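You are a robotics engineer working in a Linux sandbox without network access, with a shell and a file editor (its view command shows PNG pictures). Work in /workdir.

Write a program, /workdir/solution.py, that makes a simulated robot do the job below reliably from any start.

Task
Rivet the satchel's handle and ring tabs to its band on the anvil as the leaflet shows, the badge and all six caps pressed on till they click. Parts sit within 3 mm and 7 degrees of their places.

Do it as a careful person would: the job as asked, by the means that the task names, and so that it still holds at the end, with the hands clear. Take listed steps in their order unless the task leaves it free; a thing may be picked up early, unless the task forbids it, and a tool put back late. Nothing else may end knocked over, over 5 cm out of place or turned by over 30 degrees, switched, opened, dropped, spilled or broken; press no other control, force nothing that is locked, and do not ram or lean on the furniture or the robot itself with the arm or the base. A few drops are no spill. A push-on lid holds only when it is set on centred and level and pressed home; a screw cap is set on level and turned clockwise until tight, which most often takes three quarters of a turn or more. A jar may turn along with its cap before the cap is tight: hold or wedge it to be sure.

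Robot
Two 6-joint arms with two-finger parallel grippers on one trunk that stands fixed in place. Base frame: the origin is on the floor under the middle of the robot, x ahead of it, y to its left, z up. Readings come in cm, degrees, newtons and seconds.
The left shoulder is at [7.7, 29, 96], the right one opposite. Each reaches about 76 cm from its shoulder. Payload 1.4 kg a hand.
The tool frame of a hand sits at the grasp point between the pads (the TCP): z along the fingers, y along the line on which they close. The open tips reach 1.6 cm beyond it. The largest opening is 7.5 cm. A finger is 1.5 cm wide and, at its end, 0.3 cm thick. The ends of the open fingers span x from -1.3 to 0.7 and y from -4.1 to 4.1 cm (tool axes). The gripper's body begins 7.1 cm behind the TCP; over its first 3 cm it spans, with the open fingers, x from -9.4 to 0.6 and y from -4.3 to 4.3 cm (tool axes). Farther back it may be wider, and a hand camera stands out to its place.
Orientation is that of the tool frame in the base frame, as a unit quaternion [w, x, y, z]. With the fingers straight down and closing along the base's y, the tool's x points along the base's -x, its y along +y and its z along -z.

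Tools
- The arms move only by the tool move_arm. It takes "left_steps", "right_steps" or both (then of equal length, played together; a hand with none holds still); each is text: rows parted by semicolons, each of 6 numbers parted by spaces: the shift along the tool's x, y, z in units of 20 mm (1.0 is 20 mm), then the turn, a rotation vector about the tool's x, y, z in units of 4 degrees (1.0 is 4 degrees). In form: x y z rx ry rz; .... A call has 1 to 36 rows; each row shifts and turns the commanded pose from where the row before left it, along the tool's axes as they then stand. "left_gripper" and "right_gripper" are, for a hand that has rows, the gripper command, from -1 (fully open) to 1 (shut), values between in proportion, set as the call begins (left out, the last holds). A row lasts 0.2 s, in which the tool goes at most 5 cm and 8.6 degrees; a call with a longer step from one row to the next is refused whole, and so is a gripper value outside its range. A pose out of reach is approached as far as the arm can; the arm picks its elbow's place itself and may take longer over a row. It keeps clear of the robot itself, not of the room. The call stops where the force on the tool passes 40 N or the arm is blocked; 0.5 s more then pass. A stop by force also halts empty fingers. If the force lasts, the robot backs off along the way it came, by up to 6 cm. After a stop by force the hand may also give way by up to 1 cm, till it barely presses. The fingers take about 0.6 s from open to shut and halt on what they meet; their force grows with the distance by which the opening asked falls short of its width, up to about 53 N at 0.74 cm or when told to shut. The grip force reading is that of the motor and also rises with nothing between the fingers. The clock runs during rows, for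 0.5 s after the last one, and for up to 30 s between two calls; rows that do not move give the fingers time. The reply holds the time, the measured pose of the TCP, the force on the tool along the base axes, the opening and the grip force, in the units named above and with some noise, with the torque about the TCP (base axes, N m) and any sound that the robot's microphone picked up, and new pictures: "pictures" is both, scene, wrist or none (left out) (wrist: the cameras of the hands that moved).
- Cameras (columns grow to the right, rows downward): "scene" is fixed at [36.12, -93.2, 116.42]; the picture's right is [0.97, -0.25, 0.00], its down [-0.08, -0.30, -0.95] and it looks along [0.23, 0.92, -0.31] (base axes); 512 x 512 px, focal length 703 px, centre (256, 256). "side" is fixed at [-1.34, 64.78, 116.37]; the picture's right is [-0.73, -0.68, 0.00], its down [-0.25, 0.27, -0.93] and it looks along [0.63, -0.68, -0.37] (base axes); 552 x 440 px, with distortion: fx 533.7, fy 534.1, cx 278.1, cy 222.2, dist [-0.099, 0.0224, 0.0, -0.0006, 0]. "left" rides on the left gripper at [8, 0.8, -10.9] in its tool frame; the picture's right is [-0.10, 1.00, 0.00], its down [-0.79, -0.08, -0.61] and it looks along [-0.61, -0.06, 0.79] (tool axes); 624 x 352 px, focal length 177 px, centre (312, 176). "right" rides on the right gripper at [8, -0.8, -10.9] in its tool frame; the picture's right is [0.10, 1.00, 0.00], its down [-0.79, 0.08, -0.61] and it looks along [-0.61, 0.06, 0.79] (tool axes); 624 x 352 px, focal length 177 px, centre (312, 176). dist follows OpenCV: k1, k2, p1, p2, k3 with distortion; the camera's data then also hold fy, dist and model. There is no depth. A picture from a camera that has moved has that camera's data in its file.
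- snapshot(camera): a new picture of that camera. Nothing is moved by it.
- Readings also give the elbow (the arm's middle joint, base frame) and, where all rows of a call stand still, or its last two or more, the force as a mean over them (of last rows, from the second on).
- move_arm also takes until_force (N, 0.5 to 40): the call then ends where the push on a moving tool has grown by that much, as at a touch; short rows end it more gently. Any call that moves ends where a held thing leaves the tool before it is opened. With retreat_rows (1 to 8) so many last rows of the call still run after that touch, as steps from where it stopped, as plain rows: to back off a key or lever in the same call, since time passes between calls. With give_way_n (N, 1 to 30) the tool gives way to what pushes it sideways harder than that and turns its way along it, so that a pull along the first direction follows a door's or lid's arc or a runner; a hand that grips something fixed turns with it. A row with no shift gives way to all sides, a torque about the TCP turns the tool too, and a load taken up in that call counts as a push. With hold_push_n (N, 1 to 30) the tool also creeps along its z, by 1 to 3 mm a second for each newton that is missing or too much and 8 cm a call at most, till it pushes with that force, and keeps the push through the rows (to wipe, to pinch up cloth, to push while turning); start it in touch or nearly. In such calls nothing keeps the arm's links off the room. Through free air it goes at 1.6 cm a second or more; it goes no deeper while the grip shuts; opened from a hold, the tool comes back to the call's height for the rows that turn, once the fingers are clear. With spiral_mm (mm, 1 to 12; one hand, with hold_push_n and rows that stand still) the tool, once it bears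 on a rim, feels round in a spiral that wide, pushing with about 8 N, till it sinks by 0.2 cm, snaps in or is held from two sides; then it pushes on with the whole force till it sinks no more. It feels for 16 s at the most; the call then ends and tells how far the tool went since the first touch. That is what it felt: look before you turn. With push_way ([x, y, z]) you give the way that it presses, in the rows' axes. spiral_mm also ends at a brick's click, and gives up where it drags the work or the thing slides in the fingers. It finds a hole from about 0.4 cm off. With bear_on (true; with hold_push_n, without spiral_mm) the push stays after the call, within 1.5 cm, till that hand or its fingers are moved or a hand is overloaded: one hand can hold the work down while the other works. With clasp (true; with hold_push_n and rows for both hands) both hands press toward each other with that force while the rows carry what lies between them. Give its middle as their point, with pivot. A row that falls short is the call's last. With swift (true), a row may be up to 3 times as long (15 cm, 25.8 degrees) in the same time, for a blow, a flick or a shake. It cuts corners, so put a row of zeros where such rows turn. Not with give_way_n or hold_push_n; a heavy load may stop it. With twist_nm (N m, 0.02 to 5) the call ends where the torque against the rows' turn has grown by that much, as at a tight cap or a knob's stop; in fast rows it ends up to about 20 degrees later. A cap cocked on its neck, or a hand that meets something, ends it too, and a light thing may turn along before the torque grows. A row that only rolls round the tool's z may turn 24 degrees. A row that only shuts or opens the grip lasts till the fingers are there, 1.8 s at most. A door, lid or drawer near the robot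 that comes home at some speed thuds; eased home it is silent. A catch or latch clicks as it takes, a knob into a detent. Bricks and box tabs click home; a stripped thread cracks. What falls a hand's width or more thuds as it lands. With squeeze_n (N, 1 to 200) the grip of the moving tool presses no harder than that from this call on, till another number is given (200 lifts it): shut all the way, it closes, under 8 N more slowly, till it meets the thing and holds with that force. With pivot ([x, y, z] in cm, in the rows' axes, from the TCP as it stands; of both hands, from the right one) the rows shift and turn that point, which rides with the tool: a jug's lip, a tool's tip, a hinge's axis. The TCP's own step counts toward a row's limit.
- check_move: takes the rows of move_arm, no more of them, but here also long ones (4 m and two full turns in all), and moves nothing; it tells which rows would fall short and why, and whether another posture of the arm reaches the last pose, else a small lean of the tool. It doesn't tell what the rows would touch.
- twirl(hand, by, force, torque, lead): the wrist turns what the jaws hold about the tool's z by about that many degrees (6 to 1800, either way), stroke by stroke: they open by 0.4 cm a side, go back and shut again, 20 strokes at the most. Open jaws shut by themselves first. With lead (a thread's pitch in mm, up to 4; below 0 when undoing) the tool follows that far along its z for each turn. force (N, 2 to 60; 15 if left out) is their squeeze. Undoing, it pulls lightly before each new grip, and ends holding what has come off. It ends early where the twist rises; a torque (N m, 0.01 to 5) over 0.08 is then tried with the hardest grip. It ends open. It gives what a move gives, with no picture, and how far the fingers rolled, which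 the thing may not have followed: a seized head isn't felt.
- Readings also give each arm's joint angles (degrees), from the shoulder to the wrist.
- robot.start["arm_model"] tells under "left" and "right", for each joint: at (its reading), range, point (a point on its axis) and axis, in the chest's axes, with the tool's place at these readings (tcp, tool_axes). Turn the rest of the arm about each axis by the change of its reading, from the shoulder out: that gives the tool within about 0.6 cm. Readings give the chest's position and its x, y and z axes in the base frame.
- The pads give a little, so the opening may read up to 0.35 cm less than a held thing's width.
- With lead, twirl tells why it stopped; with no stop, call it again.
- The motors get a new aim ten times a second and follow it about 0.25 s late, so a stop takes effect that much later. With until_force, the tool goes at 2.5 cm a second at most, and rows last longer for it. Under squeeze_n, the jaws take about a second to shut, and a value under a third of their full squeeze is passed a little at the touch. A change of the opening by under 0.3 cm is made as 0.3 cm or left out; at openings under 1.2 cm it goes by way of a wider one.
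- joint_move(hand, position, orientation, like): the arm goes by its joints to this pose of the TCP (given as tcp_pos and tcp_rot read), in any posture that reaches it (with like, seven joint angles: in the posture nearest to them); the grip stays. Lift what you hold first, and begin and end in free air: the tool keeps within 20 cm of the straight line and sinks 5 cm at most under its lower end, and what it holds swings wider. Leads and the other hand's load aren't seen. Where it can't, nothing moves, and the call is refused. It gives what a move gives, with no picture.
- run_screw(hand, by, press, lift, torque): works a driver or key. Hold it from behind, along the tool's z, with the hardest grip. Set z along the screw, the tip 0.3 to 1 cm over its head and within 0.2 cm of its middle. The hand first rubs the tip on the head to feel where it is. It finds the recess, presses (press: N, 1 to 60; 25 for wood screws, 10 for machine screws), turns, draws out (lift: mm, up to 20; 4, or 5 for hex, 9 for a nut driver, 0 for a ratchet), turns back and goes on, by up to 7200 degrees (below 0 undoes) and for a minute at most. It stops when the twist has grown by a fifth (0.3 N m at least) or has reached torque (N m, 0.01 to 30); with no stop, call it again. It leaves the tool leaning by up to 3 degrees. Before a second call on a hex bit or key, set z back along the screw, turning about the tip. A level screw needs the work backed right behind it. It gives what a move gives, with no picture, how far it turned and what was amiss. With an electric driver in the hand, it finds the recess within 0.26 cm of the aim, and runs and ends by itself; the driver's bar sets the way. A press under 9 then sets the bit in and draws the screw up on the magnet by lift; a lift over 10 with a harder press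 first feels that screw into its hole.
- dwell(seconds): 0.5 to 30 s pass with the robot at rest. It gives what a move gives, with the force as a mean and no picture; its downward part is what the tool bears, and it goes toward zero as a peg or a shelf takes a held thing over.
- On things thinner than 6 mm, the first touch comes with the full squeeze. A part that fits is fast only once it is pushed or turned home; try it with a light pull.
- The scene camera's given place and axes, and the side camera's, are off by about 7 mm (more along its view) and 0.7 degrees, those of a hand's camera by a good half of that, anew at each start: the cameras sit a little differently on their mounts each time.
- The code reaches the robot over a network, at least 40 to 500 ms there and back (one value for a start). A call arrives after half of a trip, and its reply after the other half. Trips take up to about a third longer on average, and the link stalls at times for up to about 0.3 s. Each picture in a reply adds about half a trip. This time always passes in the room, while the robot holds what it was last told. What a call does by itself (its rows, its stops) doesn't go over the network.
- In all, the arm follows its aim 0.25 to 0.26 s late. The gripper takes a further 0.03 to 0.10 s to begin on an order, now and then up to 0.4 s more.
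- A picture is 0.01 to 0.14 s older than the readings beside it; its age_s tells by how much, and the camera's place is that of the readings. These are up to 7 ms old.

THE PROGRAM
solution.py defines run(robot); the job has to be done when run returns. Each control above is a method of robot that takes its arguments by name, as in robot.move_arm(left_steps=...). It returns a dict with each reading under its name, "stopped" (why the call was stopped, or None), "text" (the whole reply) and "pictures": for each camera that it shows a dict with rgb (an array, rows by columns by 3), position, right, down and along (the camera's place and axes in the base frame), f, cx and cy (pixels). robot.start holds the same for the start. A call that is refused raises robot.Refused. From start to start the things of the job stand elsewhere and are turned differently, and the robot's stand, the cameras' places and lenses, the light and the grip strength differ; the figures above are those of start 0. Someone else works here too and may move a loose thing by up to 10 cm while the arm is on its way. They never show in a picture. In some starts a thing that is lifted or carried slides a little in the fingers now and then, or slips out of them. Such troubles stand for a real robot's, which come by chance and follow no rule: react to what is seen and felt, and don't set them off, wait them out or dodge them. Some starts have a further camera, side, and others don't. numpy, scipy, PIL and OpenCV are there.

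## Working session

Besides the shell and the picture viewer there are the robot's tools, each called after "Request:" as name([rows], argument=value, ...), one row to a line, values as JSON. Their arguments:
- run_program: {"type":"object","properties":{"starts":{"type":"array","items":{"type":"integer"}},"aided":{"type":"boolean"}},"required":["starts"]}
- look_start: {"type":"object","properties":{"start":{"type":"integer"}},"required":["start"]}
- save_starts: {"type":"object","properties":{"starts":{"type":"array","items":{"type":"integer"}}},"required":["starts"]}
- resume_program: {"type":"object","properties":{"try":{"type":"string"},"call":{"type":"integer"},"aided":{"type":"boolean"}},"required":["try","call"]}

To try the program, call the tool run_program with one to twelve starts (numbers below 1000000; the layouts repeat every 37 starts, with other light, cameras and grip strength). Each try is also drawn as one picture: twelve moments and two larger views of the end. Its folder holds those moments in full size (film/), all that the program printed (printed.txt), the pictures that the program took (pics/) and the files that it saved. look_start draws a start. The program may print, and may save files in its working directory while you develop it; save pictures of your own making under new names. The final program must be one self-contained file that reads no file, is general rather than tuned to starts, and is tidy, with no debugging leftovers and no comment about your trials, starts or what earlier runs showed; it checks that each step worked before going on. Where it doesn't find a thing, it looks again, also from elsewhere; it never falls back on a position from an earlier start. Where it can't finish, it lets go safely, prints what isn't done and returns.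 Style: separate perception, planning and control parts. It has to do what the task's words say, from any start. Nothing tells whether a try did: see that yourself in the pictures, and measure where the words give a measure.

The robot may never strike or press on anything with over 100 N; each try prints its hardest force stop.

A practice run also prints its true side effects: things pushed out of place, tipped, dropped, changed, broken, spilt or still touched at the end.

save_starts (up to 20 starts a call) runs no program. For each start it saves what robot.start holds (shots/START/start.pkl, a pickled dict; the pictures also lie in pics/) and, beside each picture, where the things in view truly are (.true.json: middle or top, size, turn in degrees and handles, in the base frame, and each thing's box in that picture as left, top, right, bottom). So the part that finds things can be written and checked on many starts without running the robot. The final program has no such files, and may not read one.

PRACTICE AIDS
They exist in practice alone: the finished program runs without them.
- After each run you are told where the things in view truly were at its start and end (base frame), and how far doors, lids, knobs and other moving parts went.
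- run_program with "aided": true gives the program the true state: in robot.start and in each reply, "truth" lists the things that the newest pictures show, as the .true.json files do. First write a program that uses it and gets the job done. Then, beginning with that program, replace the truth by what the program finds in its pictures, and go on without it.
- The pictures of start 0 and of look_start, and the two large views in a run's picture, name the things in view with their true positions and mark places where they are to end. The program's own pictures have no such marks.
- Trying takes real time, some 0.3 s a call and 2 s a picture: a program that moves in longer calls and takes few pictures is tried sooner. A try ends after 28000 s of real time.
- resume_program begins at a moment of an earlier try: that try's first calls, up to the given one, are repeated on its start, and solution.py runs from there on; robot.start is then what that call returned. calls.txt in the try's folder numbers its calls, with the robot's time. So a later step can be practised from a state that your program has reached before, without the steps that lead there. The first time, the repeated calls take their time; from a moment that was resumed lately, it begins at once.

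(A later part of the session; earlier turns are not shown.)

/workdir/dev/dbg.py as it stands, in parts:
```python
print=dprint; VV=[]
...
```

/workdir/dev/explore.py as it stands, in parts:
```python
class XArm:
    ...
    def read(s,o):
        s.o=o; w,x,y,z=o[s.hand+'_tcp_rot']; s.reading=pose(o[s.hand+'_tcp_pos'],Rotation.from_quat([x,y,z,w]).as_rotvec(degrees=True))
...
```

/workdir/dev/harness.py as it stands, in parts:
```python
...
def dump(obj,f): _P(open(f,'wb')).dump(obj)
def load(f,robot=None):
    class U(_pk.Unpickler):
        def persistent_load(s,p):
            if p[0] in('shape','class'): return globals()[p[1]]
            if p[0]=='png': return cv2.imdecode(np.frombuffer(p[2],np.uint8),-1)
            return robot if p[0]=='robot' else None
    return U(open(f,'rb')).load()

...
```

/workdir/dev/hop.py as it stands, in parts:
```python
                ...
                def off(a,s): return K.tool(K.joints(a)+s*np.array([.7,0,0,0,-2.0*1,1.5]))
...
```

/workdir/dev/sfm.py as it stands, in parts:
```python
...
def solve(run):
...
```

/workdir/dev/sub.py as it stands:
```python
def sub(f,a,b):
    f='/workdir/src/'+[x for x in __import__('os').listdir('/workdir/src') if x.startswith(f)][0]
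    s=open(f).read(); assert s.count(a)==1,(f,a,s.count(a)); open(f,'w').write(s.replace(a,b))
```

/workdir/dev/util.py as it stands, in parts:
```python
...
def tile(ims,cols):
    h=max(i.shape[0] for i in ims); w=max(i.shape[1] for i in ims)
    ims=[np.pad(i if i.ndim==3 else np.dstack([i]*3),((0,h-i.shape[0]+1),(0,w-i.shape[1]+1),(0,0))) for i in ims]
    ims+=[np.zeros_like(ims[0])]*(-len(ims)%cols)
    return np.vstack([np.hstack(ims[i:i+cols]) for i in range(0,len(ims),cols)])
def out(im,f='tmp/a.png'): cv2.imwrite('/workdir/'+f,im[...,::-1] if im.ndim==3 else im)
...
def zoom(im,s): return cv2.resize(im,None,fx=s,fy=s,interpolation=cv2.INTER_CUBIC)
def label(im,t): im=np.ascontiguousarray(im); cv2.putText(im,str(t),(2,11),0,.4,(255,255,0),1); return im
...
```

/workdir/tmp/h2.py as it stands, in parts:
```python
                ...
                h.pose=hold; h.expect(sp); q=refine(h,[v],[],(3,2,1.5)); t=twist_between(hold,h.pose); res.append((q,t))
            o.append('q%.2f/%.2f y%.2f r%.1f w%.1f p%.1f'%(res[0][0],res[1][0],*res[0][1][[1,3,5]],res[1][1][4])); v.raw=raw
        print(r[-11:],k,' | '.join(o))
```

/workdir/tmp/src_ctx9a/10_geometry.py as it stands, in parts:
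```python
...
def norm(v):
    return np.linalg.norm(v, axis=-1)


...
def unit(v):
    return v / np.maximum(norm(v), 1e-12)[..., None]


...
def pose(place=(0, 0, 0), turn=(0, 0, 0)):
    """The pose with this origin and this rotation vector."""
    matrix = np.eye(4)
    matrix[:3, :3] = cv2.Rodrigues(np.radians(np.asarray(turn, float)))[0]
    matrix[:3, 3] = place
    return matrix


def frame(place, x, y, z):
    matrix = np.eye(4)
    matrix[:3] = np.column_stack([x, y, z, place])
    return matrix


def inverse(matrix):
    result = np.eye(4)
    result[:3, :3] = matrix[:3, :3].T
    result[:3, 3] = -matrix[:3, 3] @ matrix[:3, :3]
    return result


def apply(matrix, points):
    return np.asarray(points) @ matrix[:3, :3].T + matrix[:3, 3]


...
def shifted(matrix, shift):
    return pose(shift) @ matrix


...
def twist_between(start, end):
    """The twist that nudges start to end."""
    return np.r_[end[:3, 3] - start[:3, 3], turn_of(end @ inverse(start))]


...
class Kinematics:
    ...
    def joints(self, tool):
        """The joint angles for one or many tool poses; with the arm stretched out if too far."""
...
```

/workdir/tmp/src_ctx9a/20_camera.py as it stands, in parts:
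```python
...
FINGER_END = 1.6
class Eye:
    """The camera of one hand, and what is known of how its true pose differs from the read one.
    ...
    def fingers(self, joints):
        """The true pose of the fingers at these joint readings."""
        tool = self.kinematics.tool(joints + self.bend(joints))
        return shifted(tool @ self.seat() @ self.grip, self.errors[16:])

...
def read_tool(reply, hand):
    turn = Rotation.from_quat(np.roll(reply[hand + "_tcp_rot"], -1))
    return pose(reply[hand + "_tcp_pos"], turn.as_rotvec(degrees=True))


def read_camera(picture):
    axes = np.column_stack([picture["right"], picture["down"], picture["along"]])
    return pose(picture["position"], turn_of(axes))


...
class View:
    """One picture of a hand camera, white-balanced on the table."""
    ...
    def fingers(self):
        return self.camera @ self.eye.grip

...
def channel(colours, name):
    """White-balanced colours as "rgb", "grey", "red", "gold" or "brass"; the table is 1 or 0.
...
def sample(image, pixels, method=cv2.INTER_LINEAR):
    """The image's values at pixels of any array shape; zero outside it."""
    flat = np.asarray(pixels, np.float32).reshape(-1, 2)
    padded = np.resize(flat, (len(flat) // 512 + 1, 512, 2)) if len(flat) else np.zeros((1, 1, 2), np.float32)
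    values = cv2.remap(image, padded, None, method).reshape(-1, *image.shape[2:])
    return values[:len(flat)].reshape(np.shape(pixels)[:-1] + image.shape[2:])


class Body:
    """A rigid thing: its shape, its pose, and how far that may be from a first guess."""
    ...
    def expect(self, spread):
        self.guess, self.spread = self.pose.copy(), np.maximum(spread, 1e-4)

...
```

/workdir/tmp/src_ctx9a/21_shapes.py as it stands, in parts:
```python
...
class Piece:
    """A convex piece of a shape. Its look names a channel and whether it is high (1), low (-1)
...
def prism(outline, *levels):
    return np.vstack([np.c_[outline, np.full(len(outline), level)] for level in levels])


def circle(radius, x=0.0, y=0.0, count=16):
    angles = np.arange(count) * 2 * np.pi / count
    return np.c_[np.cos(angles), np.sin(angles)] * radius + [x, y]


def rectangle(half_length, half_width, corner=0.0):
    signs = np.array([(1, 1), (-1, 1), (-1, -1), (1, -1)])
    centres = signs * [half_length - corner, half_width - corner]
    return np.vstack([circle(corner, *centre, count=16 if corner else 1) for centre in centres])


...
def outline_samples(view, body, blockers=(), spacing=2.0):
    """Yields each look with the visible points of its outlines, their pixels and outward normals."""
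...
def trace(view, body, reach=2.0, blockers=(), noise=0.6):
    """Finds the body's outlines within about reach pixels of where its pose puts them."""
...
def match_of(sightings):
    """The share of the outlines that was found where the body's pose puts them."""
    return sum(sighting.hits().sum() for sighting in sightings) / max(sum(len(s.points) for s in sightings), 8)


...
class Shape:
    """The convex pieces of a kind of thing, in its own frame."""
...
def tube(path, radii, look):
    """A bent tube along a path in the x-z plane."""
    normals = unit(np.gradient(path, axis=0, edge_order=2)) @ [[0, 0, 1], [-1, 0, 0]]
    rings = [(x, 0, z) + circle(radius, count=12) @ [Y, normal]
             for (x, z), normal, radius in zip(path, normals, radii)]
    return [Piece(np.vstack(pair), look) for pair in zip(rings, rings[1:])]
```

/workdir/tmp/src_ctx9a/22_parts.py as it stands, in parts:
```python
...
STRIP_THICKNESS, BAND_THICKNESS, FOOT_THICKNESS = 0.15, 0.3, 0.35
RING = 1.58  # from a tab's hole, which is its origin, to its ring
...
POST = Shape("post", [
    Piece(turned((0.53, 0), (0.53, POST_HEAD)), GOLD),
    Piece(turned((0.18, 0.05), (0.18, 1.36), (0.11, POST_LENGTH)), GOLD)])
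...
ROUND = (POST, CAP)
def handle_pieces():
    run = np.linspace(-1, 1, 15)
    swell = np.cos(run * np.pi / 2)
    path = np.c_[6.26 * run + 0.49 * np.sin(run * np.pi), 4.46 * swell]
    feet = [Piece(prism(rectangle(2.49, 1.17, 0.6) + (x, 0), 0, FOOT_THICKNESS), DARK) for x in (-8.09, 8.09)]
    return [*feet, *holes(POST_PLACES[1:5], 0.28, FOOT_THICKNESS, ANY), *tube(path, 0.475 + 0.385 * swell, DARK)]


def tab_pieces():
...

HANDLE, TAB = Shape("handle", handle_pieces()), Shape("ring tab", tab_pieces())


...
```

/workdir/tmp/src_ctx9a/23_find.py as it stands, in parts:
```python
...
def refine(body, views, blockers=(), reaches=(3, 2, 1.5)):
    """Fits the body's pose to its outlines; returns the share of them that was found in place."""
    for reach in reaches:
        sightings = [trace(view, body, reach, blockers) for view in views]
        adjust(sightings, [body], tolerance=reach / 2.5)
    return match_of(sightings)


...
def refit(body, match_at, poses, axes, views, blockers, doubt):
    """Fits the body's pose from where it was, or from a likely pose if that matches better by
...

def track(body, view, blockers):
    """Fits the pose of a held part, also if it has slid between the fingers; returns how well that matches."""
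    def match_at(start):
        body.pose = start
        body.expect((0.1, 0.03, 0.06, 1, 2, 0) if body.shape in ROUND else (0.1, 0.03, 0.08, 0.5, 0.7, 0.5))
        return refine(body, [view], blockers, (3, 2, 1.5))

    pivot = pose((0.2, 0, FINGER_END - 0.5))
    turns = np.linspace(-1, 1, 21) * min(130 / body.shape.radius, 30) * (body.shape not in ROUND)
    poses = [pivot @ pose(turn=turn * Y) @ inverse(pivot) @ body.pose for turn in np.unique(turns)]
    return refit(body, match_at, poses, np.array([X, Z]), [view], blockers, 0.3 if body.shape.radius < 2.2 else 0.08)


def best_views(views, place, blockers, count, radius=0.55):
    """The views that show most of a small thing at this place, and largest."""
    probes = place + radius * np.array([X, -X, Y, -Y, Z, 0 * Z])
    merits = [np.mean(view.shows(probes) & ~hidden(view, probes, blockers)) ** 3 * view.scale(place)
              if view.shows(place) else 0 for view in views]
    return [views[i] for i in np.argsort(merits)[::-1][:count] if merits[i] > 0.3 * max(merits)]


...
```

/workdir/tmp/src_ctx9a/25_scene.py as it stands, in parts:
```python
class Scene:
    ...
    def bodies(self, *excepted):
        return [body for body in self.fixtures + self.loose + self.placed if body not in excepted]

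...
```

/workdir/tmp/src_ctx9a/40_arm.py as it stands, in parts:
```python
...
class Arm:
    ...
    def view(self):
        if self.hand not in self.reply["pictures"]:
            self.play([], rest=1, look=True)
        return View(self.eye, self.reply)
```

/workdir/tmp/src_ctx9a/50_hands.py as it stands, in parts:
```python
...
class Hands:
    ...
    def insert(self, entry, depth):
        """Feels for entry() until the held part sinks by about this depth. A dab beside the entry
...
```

```bash
cd /workdir && sed -n '/def fit/,/# ---- Checking/p' tmp/src_ctx8a/60_job.py; for r in 040 042; do echo $r; grep -h "DABS" runs/${r}_start*/dev.txt | awk '{n=$NF; k=$2; a[k]=a[k]" "n} END{for(k in a) print k":"a[k]}'; done; cat tmp/res.py
```

```text
    def fit(self, slot):
        """Puts the held part in its slot and lets it go."""
        hands, body, anvil = self.hands, self.hands.held, self.scene.anvil.pose

        def above(height):
            return lambda: shifted(slot.home(self.scene, hands.transfer.goal), height * Z)

        hands.carry(-2.5 * anvil[:3, 1] * (slot.shape in (STRIP, BAND)))
        if slot.shape is POST:
            hands.feel_for(above(DIMPLE_DEPTH), slot.ends, 0.11, 0.2, -0.45 * np.sign(slot.along) * anvil[:3, 0])
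        elif slot.proud:
            for _ in range(2):
                if slot.shape is CAP:
                    hands.feel_for(above(0.45), [0 * Z], 0.2, 0.3, 0.4 * X)
                else:
                    hands.feel_for(above(PIN_LENGTH - slot.proud), [0 * Z], 0.1, 0.2, 0.55 * anvil[:3, 0])
                if hands.press_held():
                    break
                hands.arm.lift(2)
            else:
                hands.feel_for(above(0.45 if slot.shape is CAP else 0.16), [0 * Z], 0.1, 0.2, 0.5 * anvil[:3, 0])
        else:
            hands.feel_for(above(POST_TIP - slot.height), slot.ends, 0.25, 0.45)
            hands.arm.reach(hands.carrying(above({STRIP: 0.6, BAND: 0.4}.get(slot.shape, 0.1))()))
        hands.let_go()
        self.scene.loose.remove(body)
        self.scene.placed.append(body)
        slot.part = body

    # ---- Checking
040
cap: 2 2 2 1 9 1 1
strip: 5 5 4 10 9 9 4 7 5
ring: 1 1 1 1 1 1 1 1 1 1
badge: 1 17 27 1 5 1 32 2 25 3 2 3 5 26 2 1 1 2 2 10 2 1 18 23 22 1 1 1 10 5
band: 4 6 5 6 4 5 2 9 3
handle: 1 13 2 7 3
post: 4 3 3 5 2 2 4 2 25 1 3 3 2 2 2 2 2 7 3 7 15 6 3 3 3 20 2 3 8 4 2 3 2 4 28 2 4 3 3 3 2 2 3 1 3 4 4 2 3 1 3 3 4 3 4 3 2 3 3 2 8 2 4 3 2 4 4 3 3
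042
cap: 21 1 13 1 21 1 2 3 9 2
strip: 4 14 1 4 5 25 9 2 5 6 5
ring: 1 1 1 1 1 2 1
badge: 1 3 2 2 1 1 9
band: 1 1 1 10 3 4 2 1 1
handle: 2 17 1
post: 2 2 1 8 3 1 5 4 1 5 3 4 4 10 2 3 1 13 5 1 16 5 7 2 5 12 5 4 3 10 1 25 8 1 10 18 2 13 8 1 2 10 3 1 1 4 5 4 5 2 10 5 5 1 3 13 26 7 2 2 5 4 2 9 2 3 8 3 5 2 2 4 3 15 8 2 4 1 2 2 13 1 2 2 2 2 1 5 10
import glob,sys,re,numpy as np
kind=sys.argv[1]; rows=[]
for d in sorted(sum([glob.glob('/workdir/runs/%s_start*'%r) for r in sys.argv[2:]],[])):
    for l in open(d+'/dev.txt'):
        if l.startswith(' RESULT '+kind):
            m=re.search(r'q (\S+) \[(.*?)\] (?:T \[(.*?)\] y(\S+) t(\d+)|None) call (\d+)',l); tw=np.array(m[2].split(),float)
            rows.append((d[-11:].strip('/'),int(m[6]),float(m[1]),np.hypot(*tw[:2]),tw[2],np.hypot(*tw[3:5]),tw[5],float(m[3].split(',')[2]) if m[3] else -1,int(m[5] or -1)))
R=np.array([r[2:] for r in rows]); print(len(R),'median',np.median(R,0).round(2),'p90',np.percentile(R,90,axis=0).round(2))
for r in rows:
    if kind!='post' or r[2]<.55 or r[3]>.2 or abs(r[4])>.15 or r[5]>4.5 or r[8]>0: print('%s@%d q%.2f xy%.2f z%.2f tilt%.1f yaw%.1f | T z%.1f t%d'%r)
```

```bash
cd /workdir && cp -r src tmp/src_ctx10a && cat > tmp/e1.py <<'E'
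import sys; sys.path.insert(0,'/workdir/dev')
from sub import sub
# --- one source for joints
sub('20','''        self.read_mount = inverse(read_tool(start, hand)) @ read_camera(start["pictures"][hand])
        self.grip = inverse(self.read_mount)  # the pose of the fingers in the camera's axes
''','''        self.grip = inverse(read_camera(start["pictures"][hand])) @ read_tool(start, hand)  # in the camera's axes
''')
sub('20','eye.kinematics.joints(read_camera(picture) @ inverse(eye.read_mount)) + eye.lash','eye.kinematics.joints(read_tool(reply, eye.hand)) + eye.lash')
# --- plain image
sub('20','''    def values(self, name, pixels):
        return channel(sample(self.raw, pixels) / self.white, name)
''','''    @functools.cached_property
    def plain(self):
        """The picture without thin light lines, such as stitches."""
        return cv2.morphologyEx(self.raw, cv2.MORPH_OPEN, cv2.getStructuringElement(cv2.MORPH_ELLIPSE, (5, 5)))

    def values(self, name, pixels, stitched=False):
        return channel(sample(self.plain if stitched else self.raw, pixels) / self.white, name)
''')
sub('21','''LIGHT, DARK, GOLD, RED, ANY = ("grey", 1), ("grey", -1), ("brass", 1), ("red", 1), ("rgb", 0)
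''','''# A look names a channel, whether it is high (1), low (-1) or just different (0) inside an
# outline, and whether stitches run beside that.
Look = collections.namedtuple("Look", "channel sign stitched", defaults=[False])
LIGHT, DARK, GOLD, RED, ANY = Look("grey", 1), Look("grey", -1), Look("brass", 1), Look("red", 1), Look("rgb", 0)
BROWN, TAN = Look("grey", -1, True), Look("red", 1, True)
''')
sub('21','''    """A convex piece of a shape. Its look names a channel and whether it is high (1), low (-1)
    or just different (0) inside the outline; a piece with no look only hides things."""''','''    """A convex piece of a shape; one with no look only hides things."""''')
sub('21','''    sign = look[1]
    return np.maximum(sign * (inside - outside), 0) if sign else norm(inside - outside) / np.sqrt(3)''','''    return np.maximum(look.sign * (inside - outside), 0) if look.sign else norm(inside - outside) / np.sqrt(3)''')
sub('21','view.values(look[0], spots + k * sideways)','view.values(look.channel, spots + k * sideways, look.stitched)')
sub('23','inside, outside = view.values(look[0], pixels - steps), view.values(look[0], pixels + steps)','inside, outside = (view.values(look.channel, pixels + k * steps, look.stitched) for k in (-1, 1))')
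sub('22','Piece(prism(rectangle(14.2, 2.03, 1.05), 0, BAND_THICKNESS), RED)','Piece(prism(rectangle(14.2, 2.03, 1.05), 0, BAND_THICKNESS), TAN)')
sub('22','0, FOOT_THICKNESS), DARK) for x in (-8.09, 8.09)]','0, FOOT_THICKNESS), BROWN) for x in (-8.09, 8.09)]')
sub('22','*tube(path, 0.475 + 0.385 * swell, DARK)]','*tube(path, 0.475 + 0.385 * swell, BROWN)]')
sub('22','prism(circle(0.43), -1, 1)), DARK)','prism(circle(0.43), -1, 1)), BROWN)')
sub('22','+ (0.34, 0), 0, FOOT_THICKNESS), DARK)','+ (0.34, 0), 0, FOOT_THICKNESS), BROWN)')
# --- priors about a pivot
sub('20','''    def expect(self, spread):
        self.guess, self.spread = self.pose.copy(), np.maximum(spread, 1e-4)
''','''    def expect(self, spread, about=None):
        """Takes the pose as the guess; the spread is along and round the axes of this frame, if one is given."""
        about = pose(self.place) if about is None else about
        lever = np.radians(np.cross(about[:3, 3] - self.place, np.eye(3)))
        moves = np.kron(np.eye(2), about[:3, :3].T) @ np.block([[np.eye(3), lever], [np.zeros((3, 3)), np.eye(3)]])
        self.guess, self.weights = self.pose.copy(), moves.T @ np.diag(np.maximum(spread, 1e-4) ** -2.0) @ moves
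''')
sub('20','''        weights = np.concatenate([b.spread for b in bodies] + [View.SLACK] * len(views)
                                 + [Eye.SPREAD] * len(eyes)) ** -2.0
        gradient = weights * np.concatenate([twist_between(b.guess, b.pose) for b in bodies]
                                            + [v.slack for v in views] + [e.errors for e in eyes])
        normal = np.diag(weights)
''','''        normal = prior.copy()
        gradient = prior @ np.concatenate([twist_between(b.guess, b.pose) for b in bodies]
                                          + [v.slack for v in views] + [e.errors for e in eyes])
''')
sub('20','''        slots[item], size = np.arange(size, size + width), size + width
''','''        slots[item], size = np.arange(size, size + width), size + width
    prior = block_diag(*(body.weights for body in bodies), *[np.diag(View.SLACK ** -2.0)] * len(views),
                       *[np.diag(Eye.SPREAD ** -2.0)] * len(eyes))
''')
sub('20','''        covariance = np.linalg.inv(normal)
        step = -covariance @ gradient
''','''        step = -np.linalg.solve(normal, gradient)
''')
sub('20','''    return {item: covariance[np.ix_(slot, slot)] for item, slot in slots.items()}
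''','')
sub('20','to fit the sightings; returns the covariances."""','to fit the sightings."""')
sub('10','from scipy.spatial import ConvexHull','from scipy.linalg import block_diag\nfrom scipy.spatial import ConvexHull')
E
python3 tmp/e1.py && grep -n "adjust(" src/*.py | grep "= *adjust"; grep -n "\.spread\|read_mount\|look\[" src/*.py dev/dbg.py dev/harness.py; python3 - <<'E'
exec(open('/workdir/dev/off.py').read())
b=Body(POST,pose((1,2,3))); piv=pose((4,2,5),(10,20,30)); b.expect((1e-4,1e-4,1e-4,1,1,1),piv)
P=piv@pose(turn=(0.3,0.2,0.1))@inverse(piv)@b.pose; t=twist_between(b.guess,P); print(t@b.weights@t)
E
```

```text
0.5803960252815913
```

```bash
cd /workdir && cat > tmp/mkH.py <<'E'
exec(open('/workdir/dev/off.py').read())
D=[]
for d in sorted(glob.glob('/workdir/runs/04[02]_start*')):
    prev=None; cur=None
    for f in sorted(glob.glob(d+'/v/*.pkl')):
        S=load(f); S['n']=int(f[-8:-4]); S['run']=d.split('/')[-1]
        if S['held'] is not None and S['held'].shape not in ROUND:
            if prev['held'] is None: cur=[f0]; D.append((S['held'].shape.name,cur))
            if len(cur)<6: cur.append(f)
        prev=S; f0=f
pickle.dump(D,open('/workdir/tmp/HH.pkl','wb'))
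print(collections.Counter(d[0] for d in D))
E
time python3 tmp/mkH.py
```

```text
Counter({'badge': 38, 'strip': 24, 'ring tab': 21, 'band': 19, 'handle': 9})
real	0m55.248s
user	0m44.183s
sys	0m4.227s
```

```bash
cd /workdir && cat > tmp/e2.py <<'E'
import sys,re; sys.path.insert(0,'/workdir/dev')
from sub import sub
s=open('/workdir/src/23_find.py').read()
a=s.index('def track('); b=s.index('def best_views')
s=s[:a]+'''PINCH = pose((0.1, 0, FINGER_END - 0.6))  # about where the pads hold a part


def track_shutting(body, view, blockers):
    """Fits the pose of a part that the fingers have just pushed into line, and that still stands."""
    if body.shape in ROUND:
        body.expect((0.1, 0.03, 0.06, 1, 2, 0))
    else:
        up = view.fingers[2, :3]
        ahead = unit(np.cross(Y, up))
        body.expect((0.1, 0.05, 0.01, 3 if body.shape in TALL else 0.3, 0.05, 1),
                    frame(PINCH[:3, 3], ahead, np.cross(up, ahead), up))
    return refine(body, [view], blockers, (6, 4, 3, 2, 1.5) if body.shape in TALL else (3, 2, 1.5))


def track(body, view, blockers):
    """Fits the pose of a held part, also if it has slid between the fingers."""
    def match_at(start):
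        body.pose = start
        body.expect((0.1, 0.03, 0.06, 1, 2, 0) if body.shape in ROUND else
                    (0.04, 0.02, 0.02, 1.5 if body.shape in TALL else 0.3, 1.5, 0.3), None if body.shape in ROUND else PINCH)
        return refine(body, [view], blockers, (3, 2, 1.5))

    if body.shape in ROUND:
        start, match = body.pose, match_of([trace(view, body, 1.5, blockers)])
        body.fits = [round(float(match), 2), round(float(match_at(start)), 2)]  #D
        if match_at(start) < max(match + 0.3, 0.75):
            body.pose = start
        return
    turns = np.linspace(-1, 1, 21) * min(130 / body.shape.radius, 30)
    poses = [PINCH @ pose(turn=turn * Y) @ inverse(PINCH) @ body.pose for turn in turns]
    refit(body, match_at, poses, np.array([X, Z]), [view], blockers, 0.25)


'''+s[b:]
open('/workdir/src/23_find.py','w').write(s)
sub('22','''HANDLE, TAB = Shape("handle", handle_pieces()), Shape("ring tab", tab_pieces())
''','''TALL = HANDLE, TAB = Shape("handle", handle_pieces()), Shape("ring tab", tab_pieces())
''')
E
python3 tmp/e2.py; cat > tmp/h3.py <<'E'
exec(open('/workdir/dev/off.py').read())
D=pickle.load(open('/workdir/tmp/HH.pkl','rb'))
for name,fs in D:
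    if not name.startswith(sys.argv[1]): continue
    Ss=[load(f) for f in fs[:5]]; v=Ss[0]['v']; sc=Ss[0]['sc']; shape=Ss[1]['held'].shape
    b=min([b for b in sc.loose+sc.placed if b.shape is shape],key=lambda b:norm(b.place-v.fingers[:3,3]))
    h0=inverse(v.fingers)@b.pose
    pin={HANDLE:(0,0,4.46),TAB:(RING,0,1.7)}.get(shape)
    if pin is None: pin=apply(inverse(h0),FINGER_END*Z)*[1,0,0]
    b.pose=shifted(h0,-apply(h0,pin)[1]*Y); b.holder=v.eye; h0=b.pose
    q=track_shutting(b,v,sc.bodies()); hold=b.pose
    tw=lambda A,B: twist_between(A@pose(apply(inverse(A),PINCH[:3,3])),B@pose(apply(inverse(A),PINCH[:3,3])))
    f=lambda t:'%.2f %.2f %.2f/%.1f %.1f %.1f'%tuple(t)
    o=['q%.2f %s'%(q,f(tw(h0,hold)))]
    for S in Ss[1:]:
        b.holder=S['v'].eye; b.pose=hold; track(b,S['v'],[x for x in S['sc'].bodies() if x is not S['held']])
        o.append('%s %s'%('%.2f/%.2f'%(b.fits[0],max(b.fits[1:]+[0])),f(tw(hold,b.pose))))
    print(fs[0][14:].replace('_start','s').replace('/v/','@').replace('.pkl',''),' | '.join(o).replace('0.','.'))
E
(python3 tmp/h3.py handle; python3 tmp/h3.py ring) > tmp/o1 & (python3 tmp/h3.py band; python3 tmp/h3.py strip) > tmp/o2; wait; cat tmp/o1 tmp/o2
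```

```text
040s13@0595 q.89 .01 .03 -.00/-.2 .1 -.7 | .90/.00 .01 -.00 -.01/.3 .4 -.1 | .77/.00 -.00 -.00 -.00/.1 -.2 -.1 | .88/.00 -.04 -.00 -.02/.5 .7 -.1
040s2@0640 q.30 .15 -.17 -.11/-5.6 .9 -1.2 | .37/.67 -.32 -.00 .52/2.3 14.1 .2 | .32/.56 .05 .00 .01/-.1 6.8 1.0 | .34/.57 -.03 -.02 .01/.2 5.9 .8 | .37/.49 .04 -.02 .01/1.5 4.6 -1.2
040s3@0471 q.06 -.09 .02 .06/-2.4 .6 3.0 | .11/.35 -.01 .01 .00/-.2 .4 .3 | .14/.30 -.03 -.01 .00/1.2 1.9 -.2 | .22/.30 -.05 -.01 -.00/1.4 1.1 -.4 | .12/.31 -.03 .01 .00/-.3 2.1 .1
040s8@0588 q.87 -.04 .01 .02/-1.2 .4 -2.9 | .77/.00 .03 .00 .00/-.8 .3 .1 | .73/.76 .01 .00 .01/-.5 1.6 -.1 | .71/.58 -.03 -.04 -.00/-3.2 1.8 -.9 | .76/.00 -.02 -.04 .00/-3.5 2.3 -.9
040s9@0345 q.96 -.07 .03 .02/-.9 .2 -1.3 | .95/.00 .05 -.00 .01/-.0 .8 -.1 | .80/.00 -.01 -.01 .01/.1 .3 -.1 | .91/.00 .01 -.02 .02/.1 5.5 -.5 | .90/.00 .02 -.02 .03/-.4 7.4 -.4
042s16@0564 q.95 -.00 .04 .00/-2.2 .0 .4 | .91/.00 .01 -.01 -.00/-.1 -.8 .1 | .87/.00 -.00 -.01 .00/-.2 -.2 .4 | .65/.81 -.16 .00 .02/-1.1 -.1 .6 | .40/.82 -.41 -.03 .99/-.8 -7.8 .3
042s3@0431 q.89 .00 -.07 .03/1.5 .4 -.1 | .92/.00 .02 .00 -.00/-.5 1.5 -.5 | .84/.00 -.01 -.00 .00/-.3 1.0 -.4 | .73/.73 -.02 .00 -.00/-.5 .2 -.5 | .73/.72 -.02 .00 .00/-.2 -.9 -.3
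042s3@0478 q.92 .03 -.07 .01/.4 .4 .9 | .74/.78 .02 -.01 .01/.2 -.1 .0 | .78/.00 .05 -.01 .01/-1.1 2.3 -.0 | .66/.67 -.01 -.00 .00/.7 1.1 -.5 | .49/.83 .01 -.01 .33/3.6 -.5 -1.8
042s9@0603 q.92 -.05 .03 .02/.1 .1 -.4 | .94/.00 .04 -.01 .01/.8 .9 .1 | .85/.00 -.01 -.01 .00/.5 .8 .2 | .91/.00 .02 -.00 .01/.1 2.8 .3
040s13@0509 q.95 -.00 -.01 -.00/.2 -.0 .9 | .88/.00 .00 .00 -.00/-.2 .2 .0 | .90/.00 -.00 .00 -.00/-.1 .3 .0 | .91/.00 .00 .00 -.00/-.1 .2 .0
040s13@0539 q.00 .00 .00 .00/.0 .0 .0 | .75/.77 -.05 -.01 -.01/.6 -.1 -.1 | .95/.00 -.05 -.01 -.00/.7 -.0 -.1
040s13@0562 q.89 -.01 -.00 .00/-1.2 -.0 .1 | .86/.00 .00 -.00 -.00/.3 .0 -.0 | .89/.00 .01 -.00 -.00/.2 -.1 -.1 | .96/.00 .01 .00 -.00/-.0 -.2 -.0
040s2@0589 q.91 .08 -.02 -.02/-1.1 .0 .0 | .94/.00 .01 -.00 .00/-.0 .2 -.0 | .97/.00 .01 .00 .00/.0 .1 .0 | .95/.00 .01 .01 -.00/-.1 -.2 .1
040s2@0612 q1.00 .01 -.03 -.00/-.3 -.0 .6 | .99/.00 -.00 -.00 -.00/-.1 .2 .0 | .99/.00 .00 -.00 -.00/-.1 -.0 -.0 | .78/.00 .01 -.00 -.00/-.1 -1.7 -.0
040s3@0412 q.84 .00 .01 .00/-.0 .0 -.1 | .90/.00 -.01 -.00 .00/-.4 .5 -.0 | .95/.00 .01 -.01 .00/-.2 .3 -.0 | .95/.00 -.01 -.00 .00/-.0 .4 -.0
040s3@0441 q.92 -.00 .01 .00/-1.7 .0 .3 | .79/.00 -.02 .01 .00/.8 1.0 .0 | .86/.00 -.00 .01 .00/.7 .6 .0 | .91/.00 -.00 .00 .00/.4 .2 .0
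040s8@0542 q.96 -.05 -.04 -.00/.7 .0 -.1 | .90/.00 -.00 -.00 .00/-.4 .2 -.0 | .88/.00 .00 -.00 .00/-.3 .4 .0 | .98/.00 .01 -.00 .00/-.2 .4 .0
040s8@0565 q.95 -.03 .01 .01/.9 .0 .3 | .88/.00 -.03 .00 .00/.4 1.3 .0 | .87/.00 .00 -.00 .00/.1 .9 -.1 | .94/.00 -.01 -.00 -.00/-.2 .8 -.0
040s9@0294 q.12 .01 -.04 -.01/.3 .0 -.6 | .97/.00 -.03 .01 -.00/-.5 -.4 -.1 | .80/.00 .00 .01 .00/.1 -1.5 -.1 | .77/.00 -.03 .01 -.00/.5 -1.0 -.1
040s9@0319 q.89 -.05 -.01 .04/-.0 .0 .5 | .93/.00 .18 .01 .03/1.7 2.8 -.3 | .96/.00 .17 .01 .03/1.8 3.1 -.2 | .82/.00 .15 .01 .03/1.5 3.4 -.3
042s16@0492 q.98 .01 -.02 -.00/-.5 -.0 -.5 | .91/.00 -.00 .00 .00/-.2 .3 .0 | .87/.00 .00 .00 .00/-.1 .3 .0 | .96/.00 -.00 .00 .00/-.1 .5 -.0
042s16@0519 q.95 .03 -.02 .01/-1.1 -.0 -.9 | .96/.00 -.00 -.00 -.00/-.0 -.3 -.0 | .86/.00 -.01 -.00 -.00/.1 -.2 -.0
042s16@0539 q.98 -.11 .02 -.01/-1.2 .0 .4 | .92/.00 .00 .00 -.00/.2 .1 -.0 | .98/.00 .00 -.00 -.00/.1 -.2 -.0 | .93/.00 .01 -.00 -.00/.2 .0 -.1
042s25@0676 q.89 -.01 .00 .01/.6 -.0 .2 | .79/.00 .01 .01 -.00/-.2 -.3 .0 | .49/.89 -.08 .04 1.10/-1.6 23.6 -.4
042s25@0792 q.92 -.04 .00 .02/.6 .0 .1 | .93/.00 -.06 .00 .00/.3 2.0 .0 | .77/.00 -.01 .01 .00/.2 1.2 .0
042s25@0813 q.63 -.09 -.02 .10/2.2 .0 -2.4 | .58/.78 -.04 -.00 -.01/.1 .2 .0 | .77/.00 -.04 -.00 -.01/-.4 .3 .1 | .80/.00 -.03 .00 -.00/-.2 .6 .0
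042s3@0382 q.83 -.02 -.03 .00/1.4 .0 -.7 | .88/.00 -.00 -.00 .00/-.4 .4 -.0 | .92/.00 .01 .00 .00/-.2 .3 .0 | .95/.00 -.00 .00 .00/-.3 .4 .0
042s3@0406 q.95 -.01 .01 .00/-1.7 .0 .4 | .82/.00 -.03 -.00 .00/.9 .9 .0 | .84/.00 -.02 .01 .00/.7 .9 .0 | .96/.00 -.00 -.00 .00/.5 .2 -.0
042s9@0550 q1.00 -.02 -.01 .01/.3 .0 -.0 | .82/.00 -.01 .01 .00/.2 -.1 -.0 | .81/.00 -.01 .01 .00/-.3 -.5 .0 | .83/.00 -.02 -.00 -.00/.3 -.3 -.1 | .74/.82 -.02 -.00 -.00/.2 -1.5 -.1
042s9@0576 q.91 -.08 -.01 .06/-.3 -.0 1.1 | .89/.00 -.01 .00 -.00/.2 .1 .0 | .93/.00 -.03 .01 -.00/.3 .6 .1 | .89/.00 .00 .00 .00/-.2 -.1 .0
040s0@0364 q.86 -.00 -.00 .01/-.1 -.0 .2 | .87/.00 -.01 .01 .04/-.5 -.1 .2 | .94/.00 .01 .02 -.01/-.5 .1 .3 | .90/.00 .01 .02 -.03/-.4 .3 .3 | .93/.00 .01 .02 -.01/-.5 .7 .3
040s1@0321 q.83 .06 .01 -.01/.0 .1 -.1 | .92/.00 -.00 -.00 .05/-.2 -.2 -.1 | .93/.00 -.01 .02 -.04/-.1 .5 .0 | .92/.00 -.00 .00 -.07/.2 1.1 .1 | .92/.00 .00 .02 -.05/.0 1.2 .0
040s13@0275 q.92 .01 .00 -.00/.0 .0 .0 | .93/.00 -.00 -.01 .02/-.0 -.3 .0 | .92/.00 -.00 .02 -.04/.1 .5 -.1 | .92/.00 .01 -.00 -.05/.2 1.0 .1 | .90/.00 .01 -.01 -.08/.3 2.1 .0
040s2@0352 q.98 .01 .01 -.01/-.0 .1 .1 | .98/.00 -.02 -.01 .06/-.3 -.3 -.0 | .92/.00 -.01 .01 .01/-.2 .0 -.0 | .92/.00 .01 -.01 -.04/.1 .5 .0 | .94/.00 .01 -.01 -.04/.1 1.3 .1
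040s3@0310 q.95 .02 .01 -.01/-.0 .0 -.0 | .95/.00 -.01 -.01 .06/-.3 -.4 -.0 | .94/.00 -.01 .01 -.02/-.1 .2 .0 | .95/.00 .00 .00 -.03/-.0 .4 .1 | .94/.00 .00 .01 -.03/-.1 .5 .0
040s4@0294 q.96 -.04 .01 .03/-.1 .1 .2 | .99/.00 -.01 -.02 .06/-.1 -.1 .1 | .97/.00 .00 .01 .03/-.4 -.0 .1 | .98/.00 .00 .01 -.00/-.4 .2 .2 | .97/.00 -.00 -.00 -.00/-.3 .4 .2
040s5@0298 q.84 -.03 .04 .02/-.3 -.0 .1 | .88/.00 -.00 .01 .01/.1 -.1 -.3 | .90/.00 .01 .00 .02/.2 .0 -.2 | .86/.00 -.00 .01 .00/.1 -.0 -.3 | .87/.00 .02 -.00 .00/.1 .0 -.1
040s8@0275 q.86 -.01 .00 -.01/.0 .0 .1 | .94/.00 -.00 -.02 .03/-.0 -.3 .1 | .91/.00 .00 .02 -.04/-.1 .4 -.1 | .91/.00 .02 -.00 -.09/.2 .8 .0 | .95/.00 .02 .00 -.08/.1 1.1 .0
040s9@0236 q.92 .00 .01 -.01/-.0 .0 .0 | .92/.00 -.00 -.01 .02/.0 -.2 .0 | .95/.00 -.00 .01 -.02/-.1 .1 -.0 | .91/.00 .01 -.01 -.08/.3 .5 -.0 | .92/.00 .01 -.01 -.08/.3 .6 -.0
042s0@0888 q.89 -.01 -.01 .01/-.2 -.0 .2 | .82/.00 .02 -.04 -.05/.8 .2 -.4 | .94/.00 .01 .02 -.02/-.5 .1 .3 | .93/.00 .02 .02 -.04/-.3 .1 .2
042s16@0368 q.93 -.00 .02 -.01/.1 .1 -.3 | .87/.00 -.01 -.01 .03/-.1 -7.4 -.0 | .89/.00 -.02 -.01 -.00/.0 -5.3 .1 | .90/.00 -.01 -.01 .00/.0 -6.1 .2
042s2@0487 q.99 .00 .01 .00/-.0 .1 .1 | .98/.00 -.02 -.01 .08/-.3 -.3 -.0 | .93/.00 -.01 .01 .02/-.2 .1 .0 | .95/.00 .01 -.01 -.07/.3 .6 -.1
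042s25@0531 q.74 .02 .01 -.02/.1 -.0 .0 | .75/.00 -.02 -.00 -.01/-.4 .1 .0 | .66/.66 -.02 -.01 -.01/-.1 -.0 -.1
042s25@0551 q.86 -.03 .01 .00/-.2 -.0 -.6 | .79/.00 .01 .02 -.00/.0 -.2 -.1 | .85/.00 .04 -.01 -.04/-.1 -.1 -.0 | .83/.00 .05 .00 -.04/-.2 -.1 -.1 | .81/.00 .05 -.00 -.04/-.2 -.1 -.1
042s25@0592 q.95 -.02 .00 .04/-.1 -.1 .1 | .90/.00 -.02 .03 .04/-.5 -.1 .3 | .87/.00 .09 -.00 .17/.1 -.2 -.3 | .83/.00 .08 -.01 .15/.0 .2 -.2 | .79/.00 .03 -.01 .10/-.1 .3 -.0
042s3@0298 q.94 -.02 .01 -.02/.1 .0 -.0 | .99/.00 -.01 -.01 .04/-.2 -.5 -.1 | .91/.00 -.01 .01 -.03/-.1 .2 -.0 | .95/.00 .00 .01 -.06/.1 .3 .0 | .95/.00 -.00 .01 -.04/-.0 .3 .0
042s4@0455 q.96 -.04 .01 .03/.1 .0 .5 | .97/.00 -.01 -.02 .06/-.1 -.1 .1 | .94/.00 .01 .01 .01/-.4 .2 .2 | .96/.00 -.00 .01 .01/-.4 -.0 .1 | .95/.00 .02 .01 -.01/-.3 .1 .1
042s5@0312 q.82 -.03 .05 .02/-.4 -.1 .2 | .85/.00 -.01 -.00 .01/-.0 -.1 -.1 | .85/.00 -.00 -.01 .00/.1 -.0 -.2 | .90/.00 .02 -.01 .01/.1 .1 -.1
042s9@0412 q.91 -.03 .00 -.01/-.0 .0 -.1 | .93/.00 -.01 -.02 .02/.0 -.2 .0 | .94/.00 .00 .00 -.03/-.1 .2 .0 | .90/.00 .00 -.01 -.06/.1 .3 .0
040s0@0332 q.95 .01 .01 -.01/-.0 -.0 -.0 | .87/.00 -.01 .01 -.01/-.1 -.2 -.1 | .88/.00 .01 -.01 -.01/.1 .1 -.0 | .93/.00 -.01 .00 -.02/-.1 .3 -.0 | .92/.00 .00 .00 -.01/-.1 .6 -.1
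040s1@0292 q.94 .02 .00 -.01/.2 .1 -.1 | .90/.00 -.00 .00 .01/.0 .1 -.0 | .92/.00 -.00 -.00 -.01/.0 .7 .1 | .93/.00 -.01 -.00 -.01/.0 1.3 .1 | .94/.00 -.01 -.00 -.02/.0 1.8 .0
040s13@0244 q.94 .01 .00 .00/.1 .1 -.0 | .89/.00 -.00 -.00 .00/.0 .4 .0 | .95/.00 -.00 -.00 -.01/.0 .5 .0 | .99/.00 -.00 .00 -.02/.1 .9 -.0 | .98/.00 -.01 .00 -.04/.1 1.3 -.0
040s2@0312 q.96 -.02 -.00 .00/.1 -.0 .0 | .89/.00 .02 -.00 -.00/.2 -.7 .1 | .89/.00 .02 .00 .00/.1 -.7 .0 | .95/.00 .03 .00 -.00/.1 -.7 .0 | .95/.00 .02 .00 -.00/.1 -.6 .0
040s3@0273 q.93 .01 -.00 -.01/.2 .1 -.3 | .82/.00 .03 .03 .12/-.4 -.7 .1 | .86/.00 .03 .03 .13/-.5 -.7 .1 | .88/.00 .02 .03 .13/-.5 -.3 .2 | .87/.00 .02 .03 .13/-.4 -.4 .2
040s4@0255 q.97 -.01 .00 .02/.0 .0 -.1 | .87/.00 .02 .00 -.00/.0 .1 .0 | .97/.00 -.01 .00 -.00/.1 .1 -.0 | .90/.00 .01 .00 .01/-.0 .4 .1 | .95/.00 .01 .00 .01/.1 .4 .1
040s5@0265 q.88 .00 .00 .01/.0 -.0 .2 | .89/.00 -.00 .00 -.00/-.1 .0 .0 | .88/.00 .00 .00 .00/-.0 .1 .0 | .93/.00 -.01 .00 -.00/-.1 .4 .0 | .88/.00 -.01 .01 .00/-.0 .7 -.1
040s8@0239 q.97 -.02 .00 -.01/.1 .0 .1 | .84/.00 -.00 -.00 -.00/.0 -.0 -.0 | .96/.00 .01 .01 -.03/.1 .3 -.0 | .96/.00 .00 .00 -.03/.0 .7 -.0 | .96/.00 .02 .00 -.00/.0 -.6 .0
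040s9@0207 q.98 .07 .00 -.02/.2 .1 -.0 | .92/.00 .00 -.00 -.02/.1 .3 .0 | .99/.00 .00 -.00 -.03/.0 .3 .0 | .99/.00 -.00 .00 -.03/.1 .4 .0 | 1.00/.00 .00 -.00 -.03/.1 .3 .0
042s0@0777 q.93 -.01 .01 .02/-.1 -.0 -.1 | .93/.00 .01 .01 .03/-.1 .1 .0 | .86/.00 .01 -.01 .01/.1 .1 .0 | .93/.00 -.02 .00 -.02/-.1 .1 .0 | .94/.00 -.01 .00 -.01/.0 .3 -.0
042s0@0808 q.97 .00 .01 .00/.0 .0 -.1 | .92/.00 .01 .00 .02/.0 .0 -.1 | .85/.00 .01 -.00 .02/.1 .1 -.0
042s0@0844 q.93 -.01 .01 .02/-.1 -.0 .0 | .95/.00 .01 .01 .03/-.1 .1 .0 | .96/.00 .01 .00 .01/-.0 .1 .0 | .93/.00 -.01 .01 -.01/-.0 .0 -.0 | .93/.00 -.01 .00 -.01/-.0 .1 .0
042s16@0340 q.95 -.01 -.00 -.01/.2 .0 .2 | .91/.00 -.01 -.01 -.02/.1 .6 .1 | .95/.00 -.01 -.00 -.02/.0 .9 .1 | .97/.00 -.01 -.00 -.02/.1 1.0 .1
042s2@0459 q.96 -.01 .00 -.00/.1 .1 .1 | .95/.00 -.00 -.00 -.00/.0 .2 .0 | .99/.00 .00 .00 -.01/.0 .3 .0 | .99/.00 -.01 .00 -.02/.0 .7 -.0 | 1.00/.00 -.00 .00 -.02/.0 1.1 -.0
042s25@0482 q.71 -.17 -.13 .14/-.3 -.1 -.3 | .83/.00 -.01 -.01 -.01/-.3 -.1 -.4 | .77/.00 -.02 -.01 -.01/-.3 -.1 -.4
042s25@0501 q.87 .01 .01 -.01/-.1 -.0 -.3 | .84/.00 -.01 .00 -.02/-.0 -.6 .0 | .92/.00 -.02 .00 -.02/-.0 -.5 .1 | .88/.00 -.02 .00 -.02/-.1 -.4 .1 | .86/.00 -.03 .00 -.02/-.1 -.3 .1
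042s3@0236 q.95 -.08 -.00 -.01/.2 .0 .1 | .96/.00 -.00 .00 -.01/.1 .1 -.0 | .98/.00 .01 .01 -.03/.1 .2 .0 | .98/.00 -.01 .01 -.03/.0 .0 -.0 | .99/.00 -.02 .01 -.03/.0 .5 -.0
042s4@0416 q.96 -.03 .01 .03/-.0 .1 -.1 | .89/.00 .01 .00 -.01/.0 .0 -.0 | .93/.00 .01 .00 .00/.0 .1 -.0 | .94/.00 .02 .00 .00/-.0 .4 .0 | .95/.00 .01 -.00 .02/.0 .9 .0
042s5@0221 q.93 .01 .01 .01/.1 -.0 .0 | .77/.00 .02 -.00 -.01/.2 .2 -.2 | .91/.00 .01 .00 .01/-.1 .1 .0 | .92/.00 -.01 .00 .01/-.1 .2 -.0 | .96/.00 .01 -.00 .01/-.0 .2 -.1
042s5@0247 q.48 -.04 -.04 .08/-.5 -.1 -.4 | .63/.68 -.10 -.01 .03/-.4 -.5 .1 | .80/.00 .01 .01 .08/-.4 .1 .2
042s5@0281 q.91 .00 .01 .01/-.1 .0 -.2 | .88/.00 -.01 -.00 .00/.0 -.0 -.0 | .90/.00 .02 -.00 .01/-.0 -.1 .0 | .93/.00 .00 -.00 .00/.0 .0 -.0 | .89/.00 .01 -.00 .01/.0 .4 -.0
042s8@0854 q.95 -.03 -.00 -.01/.1 .0 .2 | .81/.00 -.00 .00 -.01/.0 -.2 -.0 | .93/.00 .00 .01 -.03/.1 .3 -.0 | .95/.00 .00 .00 -.03/.1 .5 .0 | .96/.00 .01 .01 -.02/.0 -.5 .1
042s8@0888 q.99 .01 .00 -.01/.0 .0 -.3 | .87/.00 -.01 -.00 -.00/-.0 -.1 .0 | .97/.00 -.00 .00 .00/.0 -.0 .0
042s9@0382 q.98 .01 .00 -.01/.1 .0 .0 | .93/.00 .00 -.00 -.02/.0 .2 .0 | .99/.00 .00 -.00 -.03/.0 .2 .0 | .99/.00 .00 .00 -.03/.0 .3 .0 | .98/.00 .00 .00 -.03/.0 .4 .0
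```

```bash
cd /workdir && cat > tmp/h4.py <<'E'
exec(open('/workdir/dev/off.py').read())
D=pickle.load(open('/workdir/tmp/HH.pkl','rb')); ims=[]
for key,idx in (('040_start2/v/0640',(0,1)),('040_start3/v/0471',(0,1)),('042_start16/v/0564',(3,4)),('042_start3/v/0478',(3,4))):
    fs=[fs for n,fs in D if key in fs[0]][0]
    Ss=[load(f) for f in fs[:5]]; v=Ss[0]['v']; sc=Ss[0]['sc']; shape=Ss[1]['held'].shape
    b=min([b for b in sc.loose+sc.placed if b.shape is shape],key=lambda b:norm(b.place-v.fingers[:3,3]))
    h0=inverse(v.fingers)@b.pose; b.pose=shifted(h0,-apply(h0,(0,0,4.46))[1]*Y); b.holder=v.eye; h0=b.pose
    track_shutting(b,v,sc.bodies()); hold=b.pose
    for i in idx:
        S=Ss[i]; b.holder=S['v'].eye; b.pose=h0 if i==0 else hold
        im=zoom(S['v'].raw,1).copy()
        for look,P,uv,n in outline_samples(S['v'],b,[]):
            for p in uv: cv2.circle(im,tuple(p.round().astype(int)),0,(0,255,255),-1)
        ims.append(label(im,fs[i][14:])); t=[t for t in S['truth'] if 'handle' in t['name']]; print(fs[i][14:],S['v'].opening,[(x['centre'],x['yaw'],x['tilt']) for x in t],S['v'].fingers[:3,3])
out(tile(ims,2))
E
python3 tmp/h4.py
```

```text
040_start2/v/0640.pkl 1.55 [([60.0, 9.0, 76.7], 106.0, 1)] [58.55  9.3  78.97]
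040_start2/v/0642.pkl 1.55 [([48.0, 8.6, 82.1], 93.0, 8)] [46.58  9.41 84.32]
040_start3/v/0471.pkl 1.61 [([64.4, -4.7, 76.7], 74.0, 1)] [63.12 -5.13 78.96]
040_start3/v/0473.pkl 1.61 [([47.6, 9.1, 82.8], 75.0, 1)] [46.2   8.54 85.15]
042_start16/v/0571.pkl 1.51 [([37.7, 3.8, 80.7], 89.0, 3)] [36.92  4.01 83.01]
042_start16/v/0572.pkl 1.51 [([37.3, 3.9, 80.1], 89.0, 3)] [36.53  3.85 82.57]
042_start3/v/0485.pkl 1.57 [([47.9, 9.0, 80.2], 89.0, 3)] [46.69  8.66 82.47]
042_start3/v/0486.pkl 1.57 [([48.5, 9.2, 80.0], 87.0, 7)] [47.15  9.12 82.44]
```

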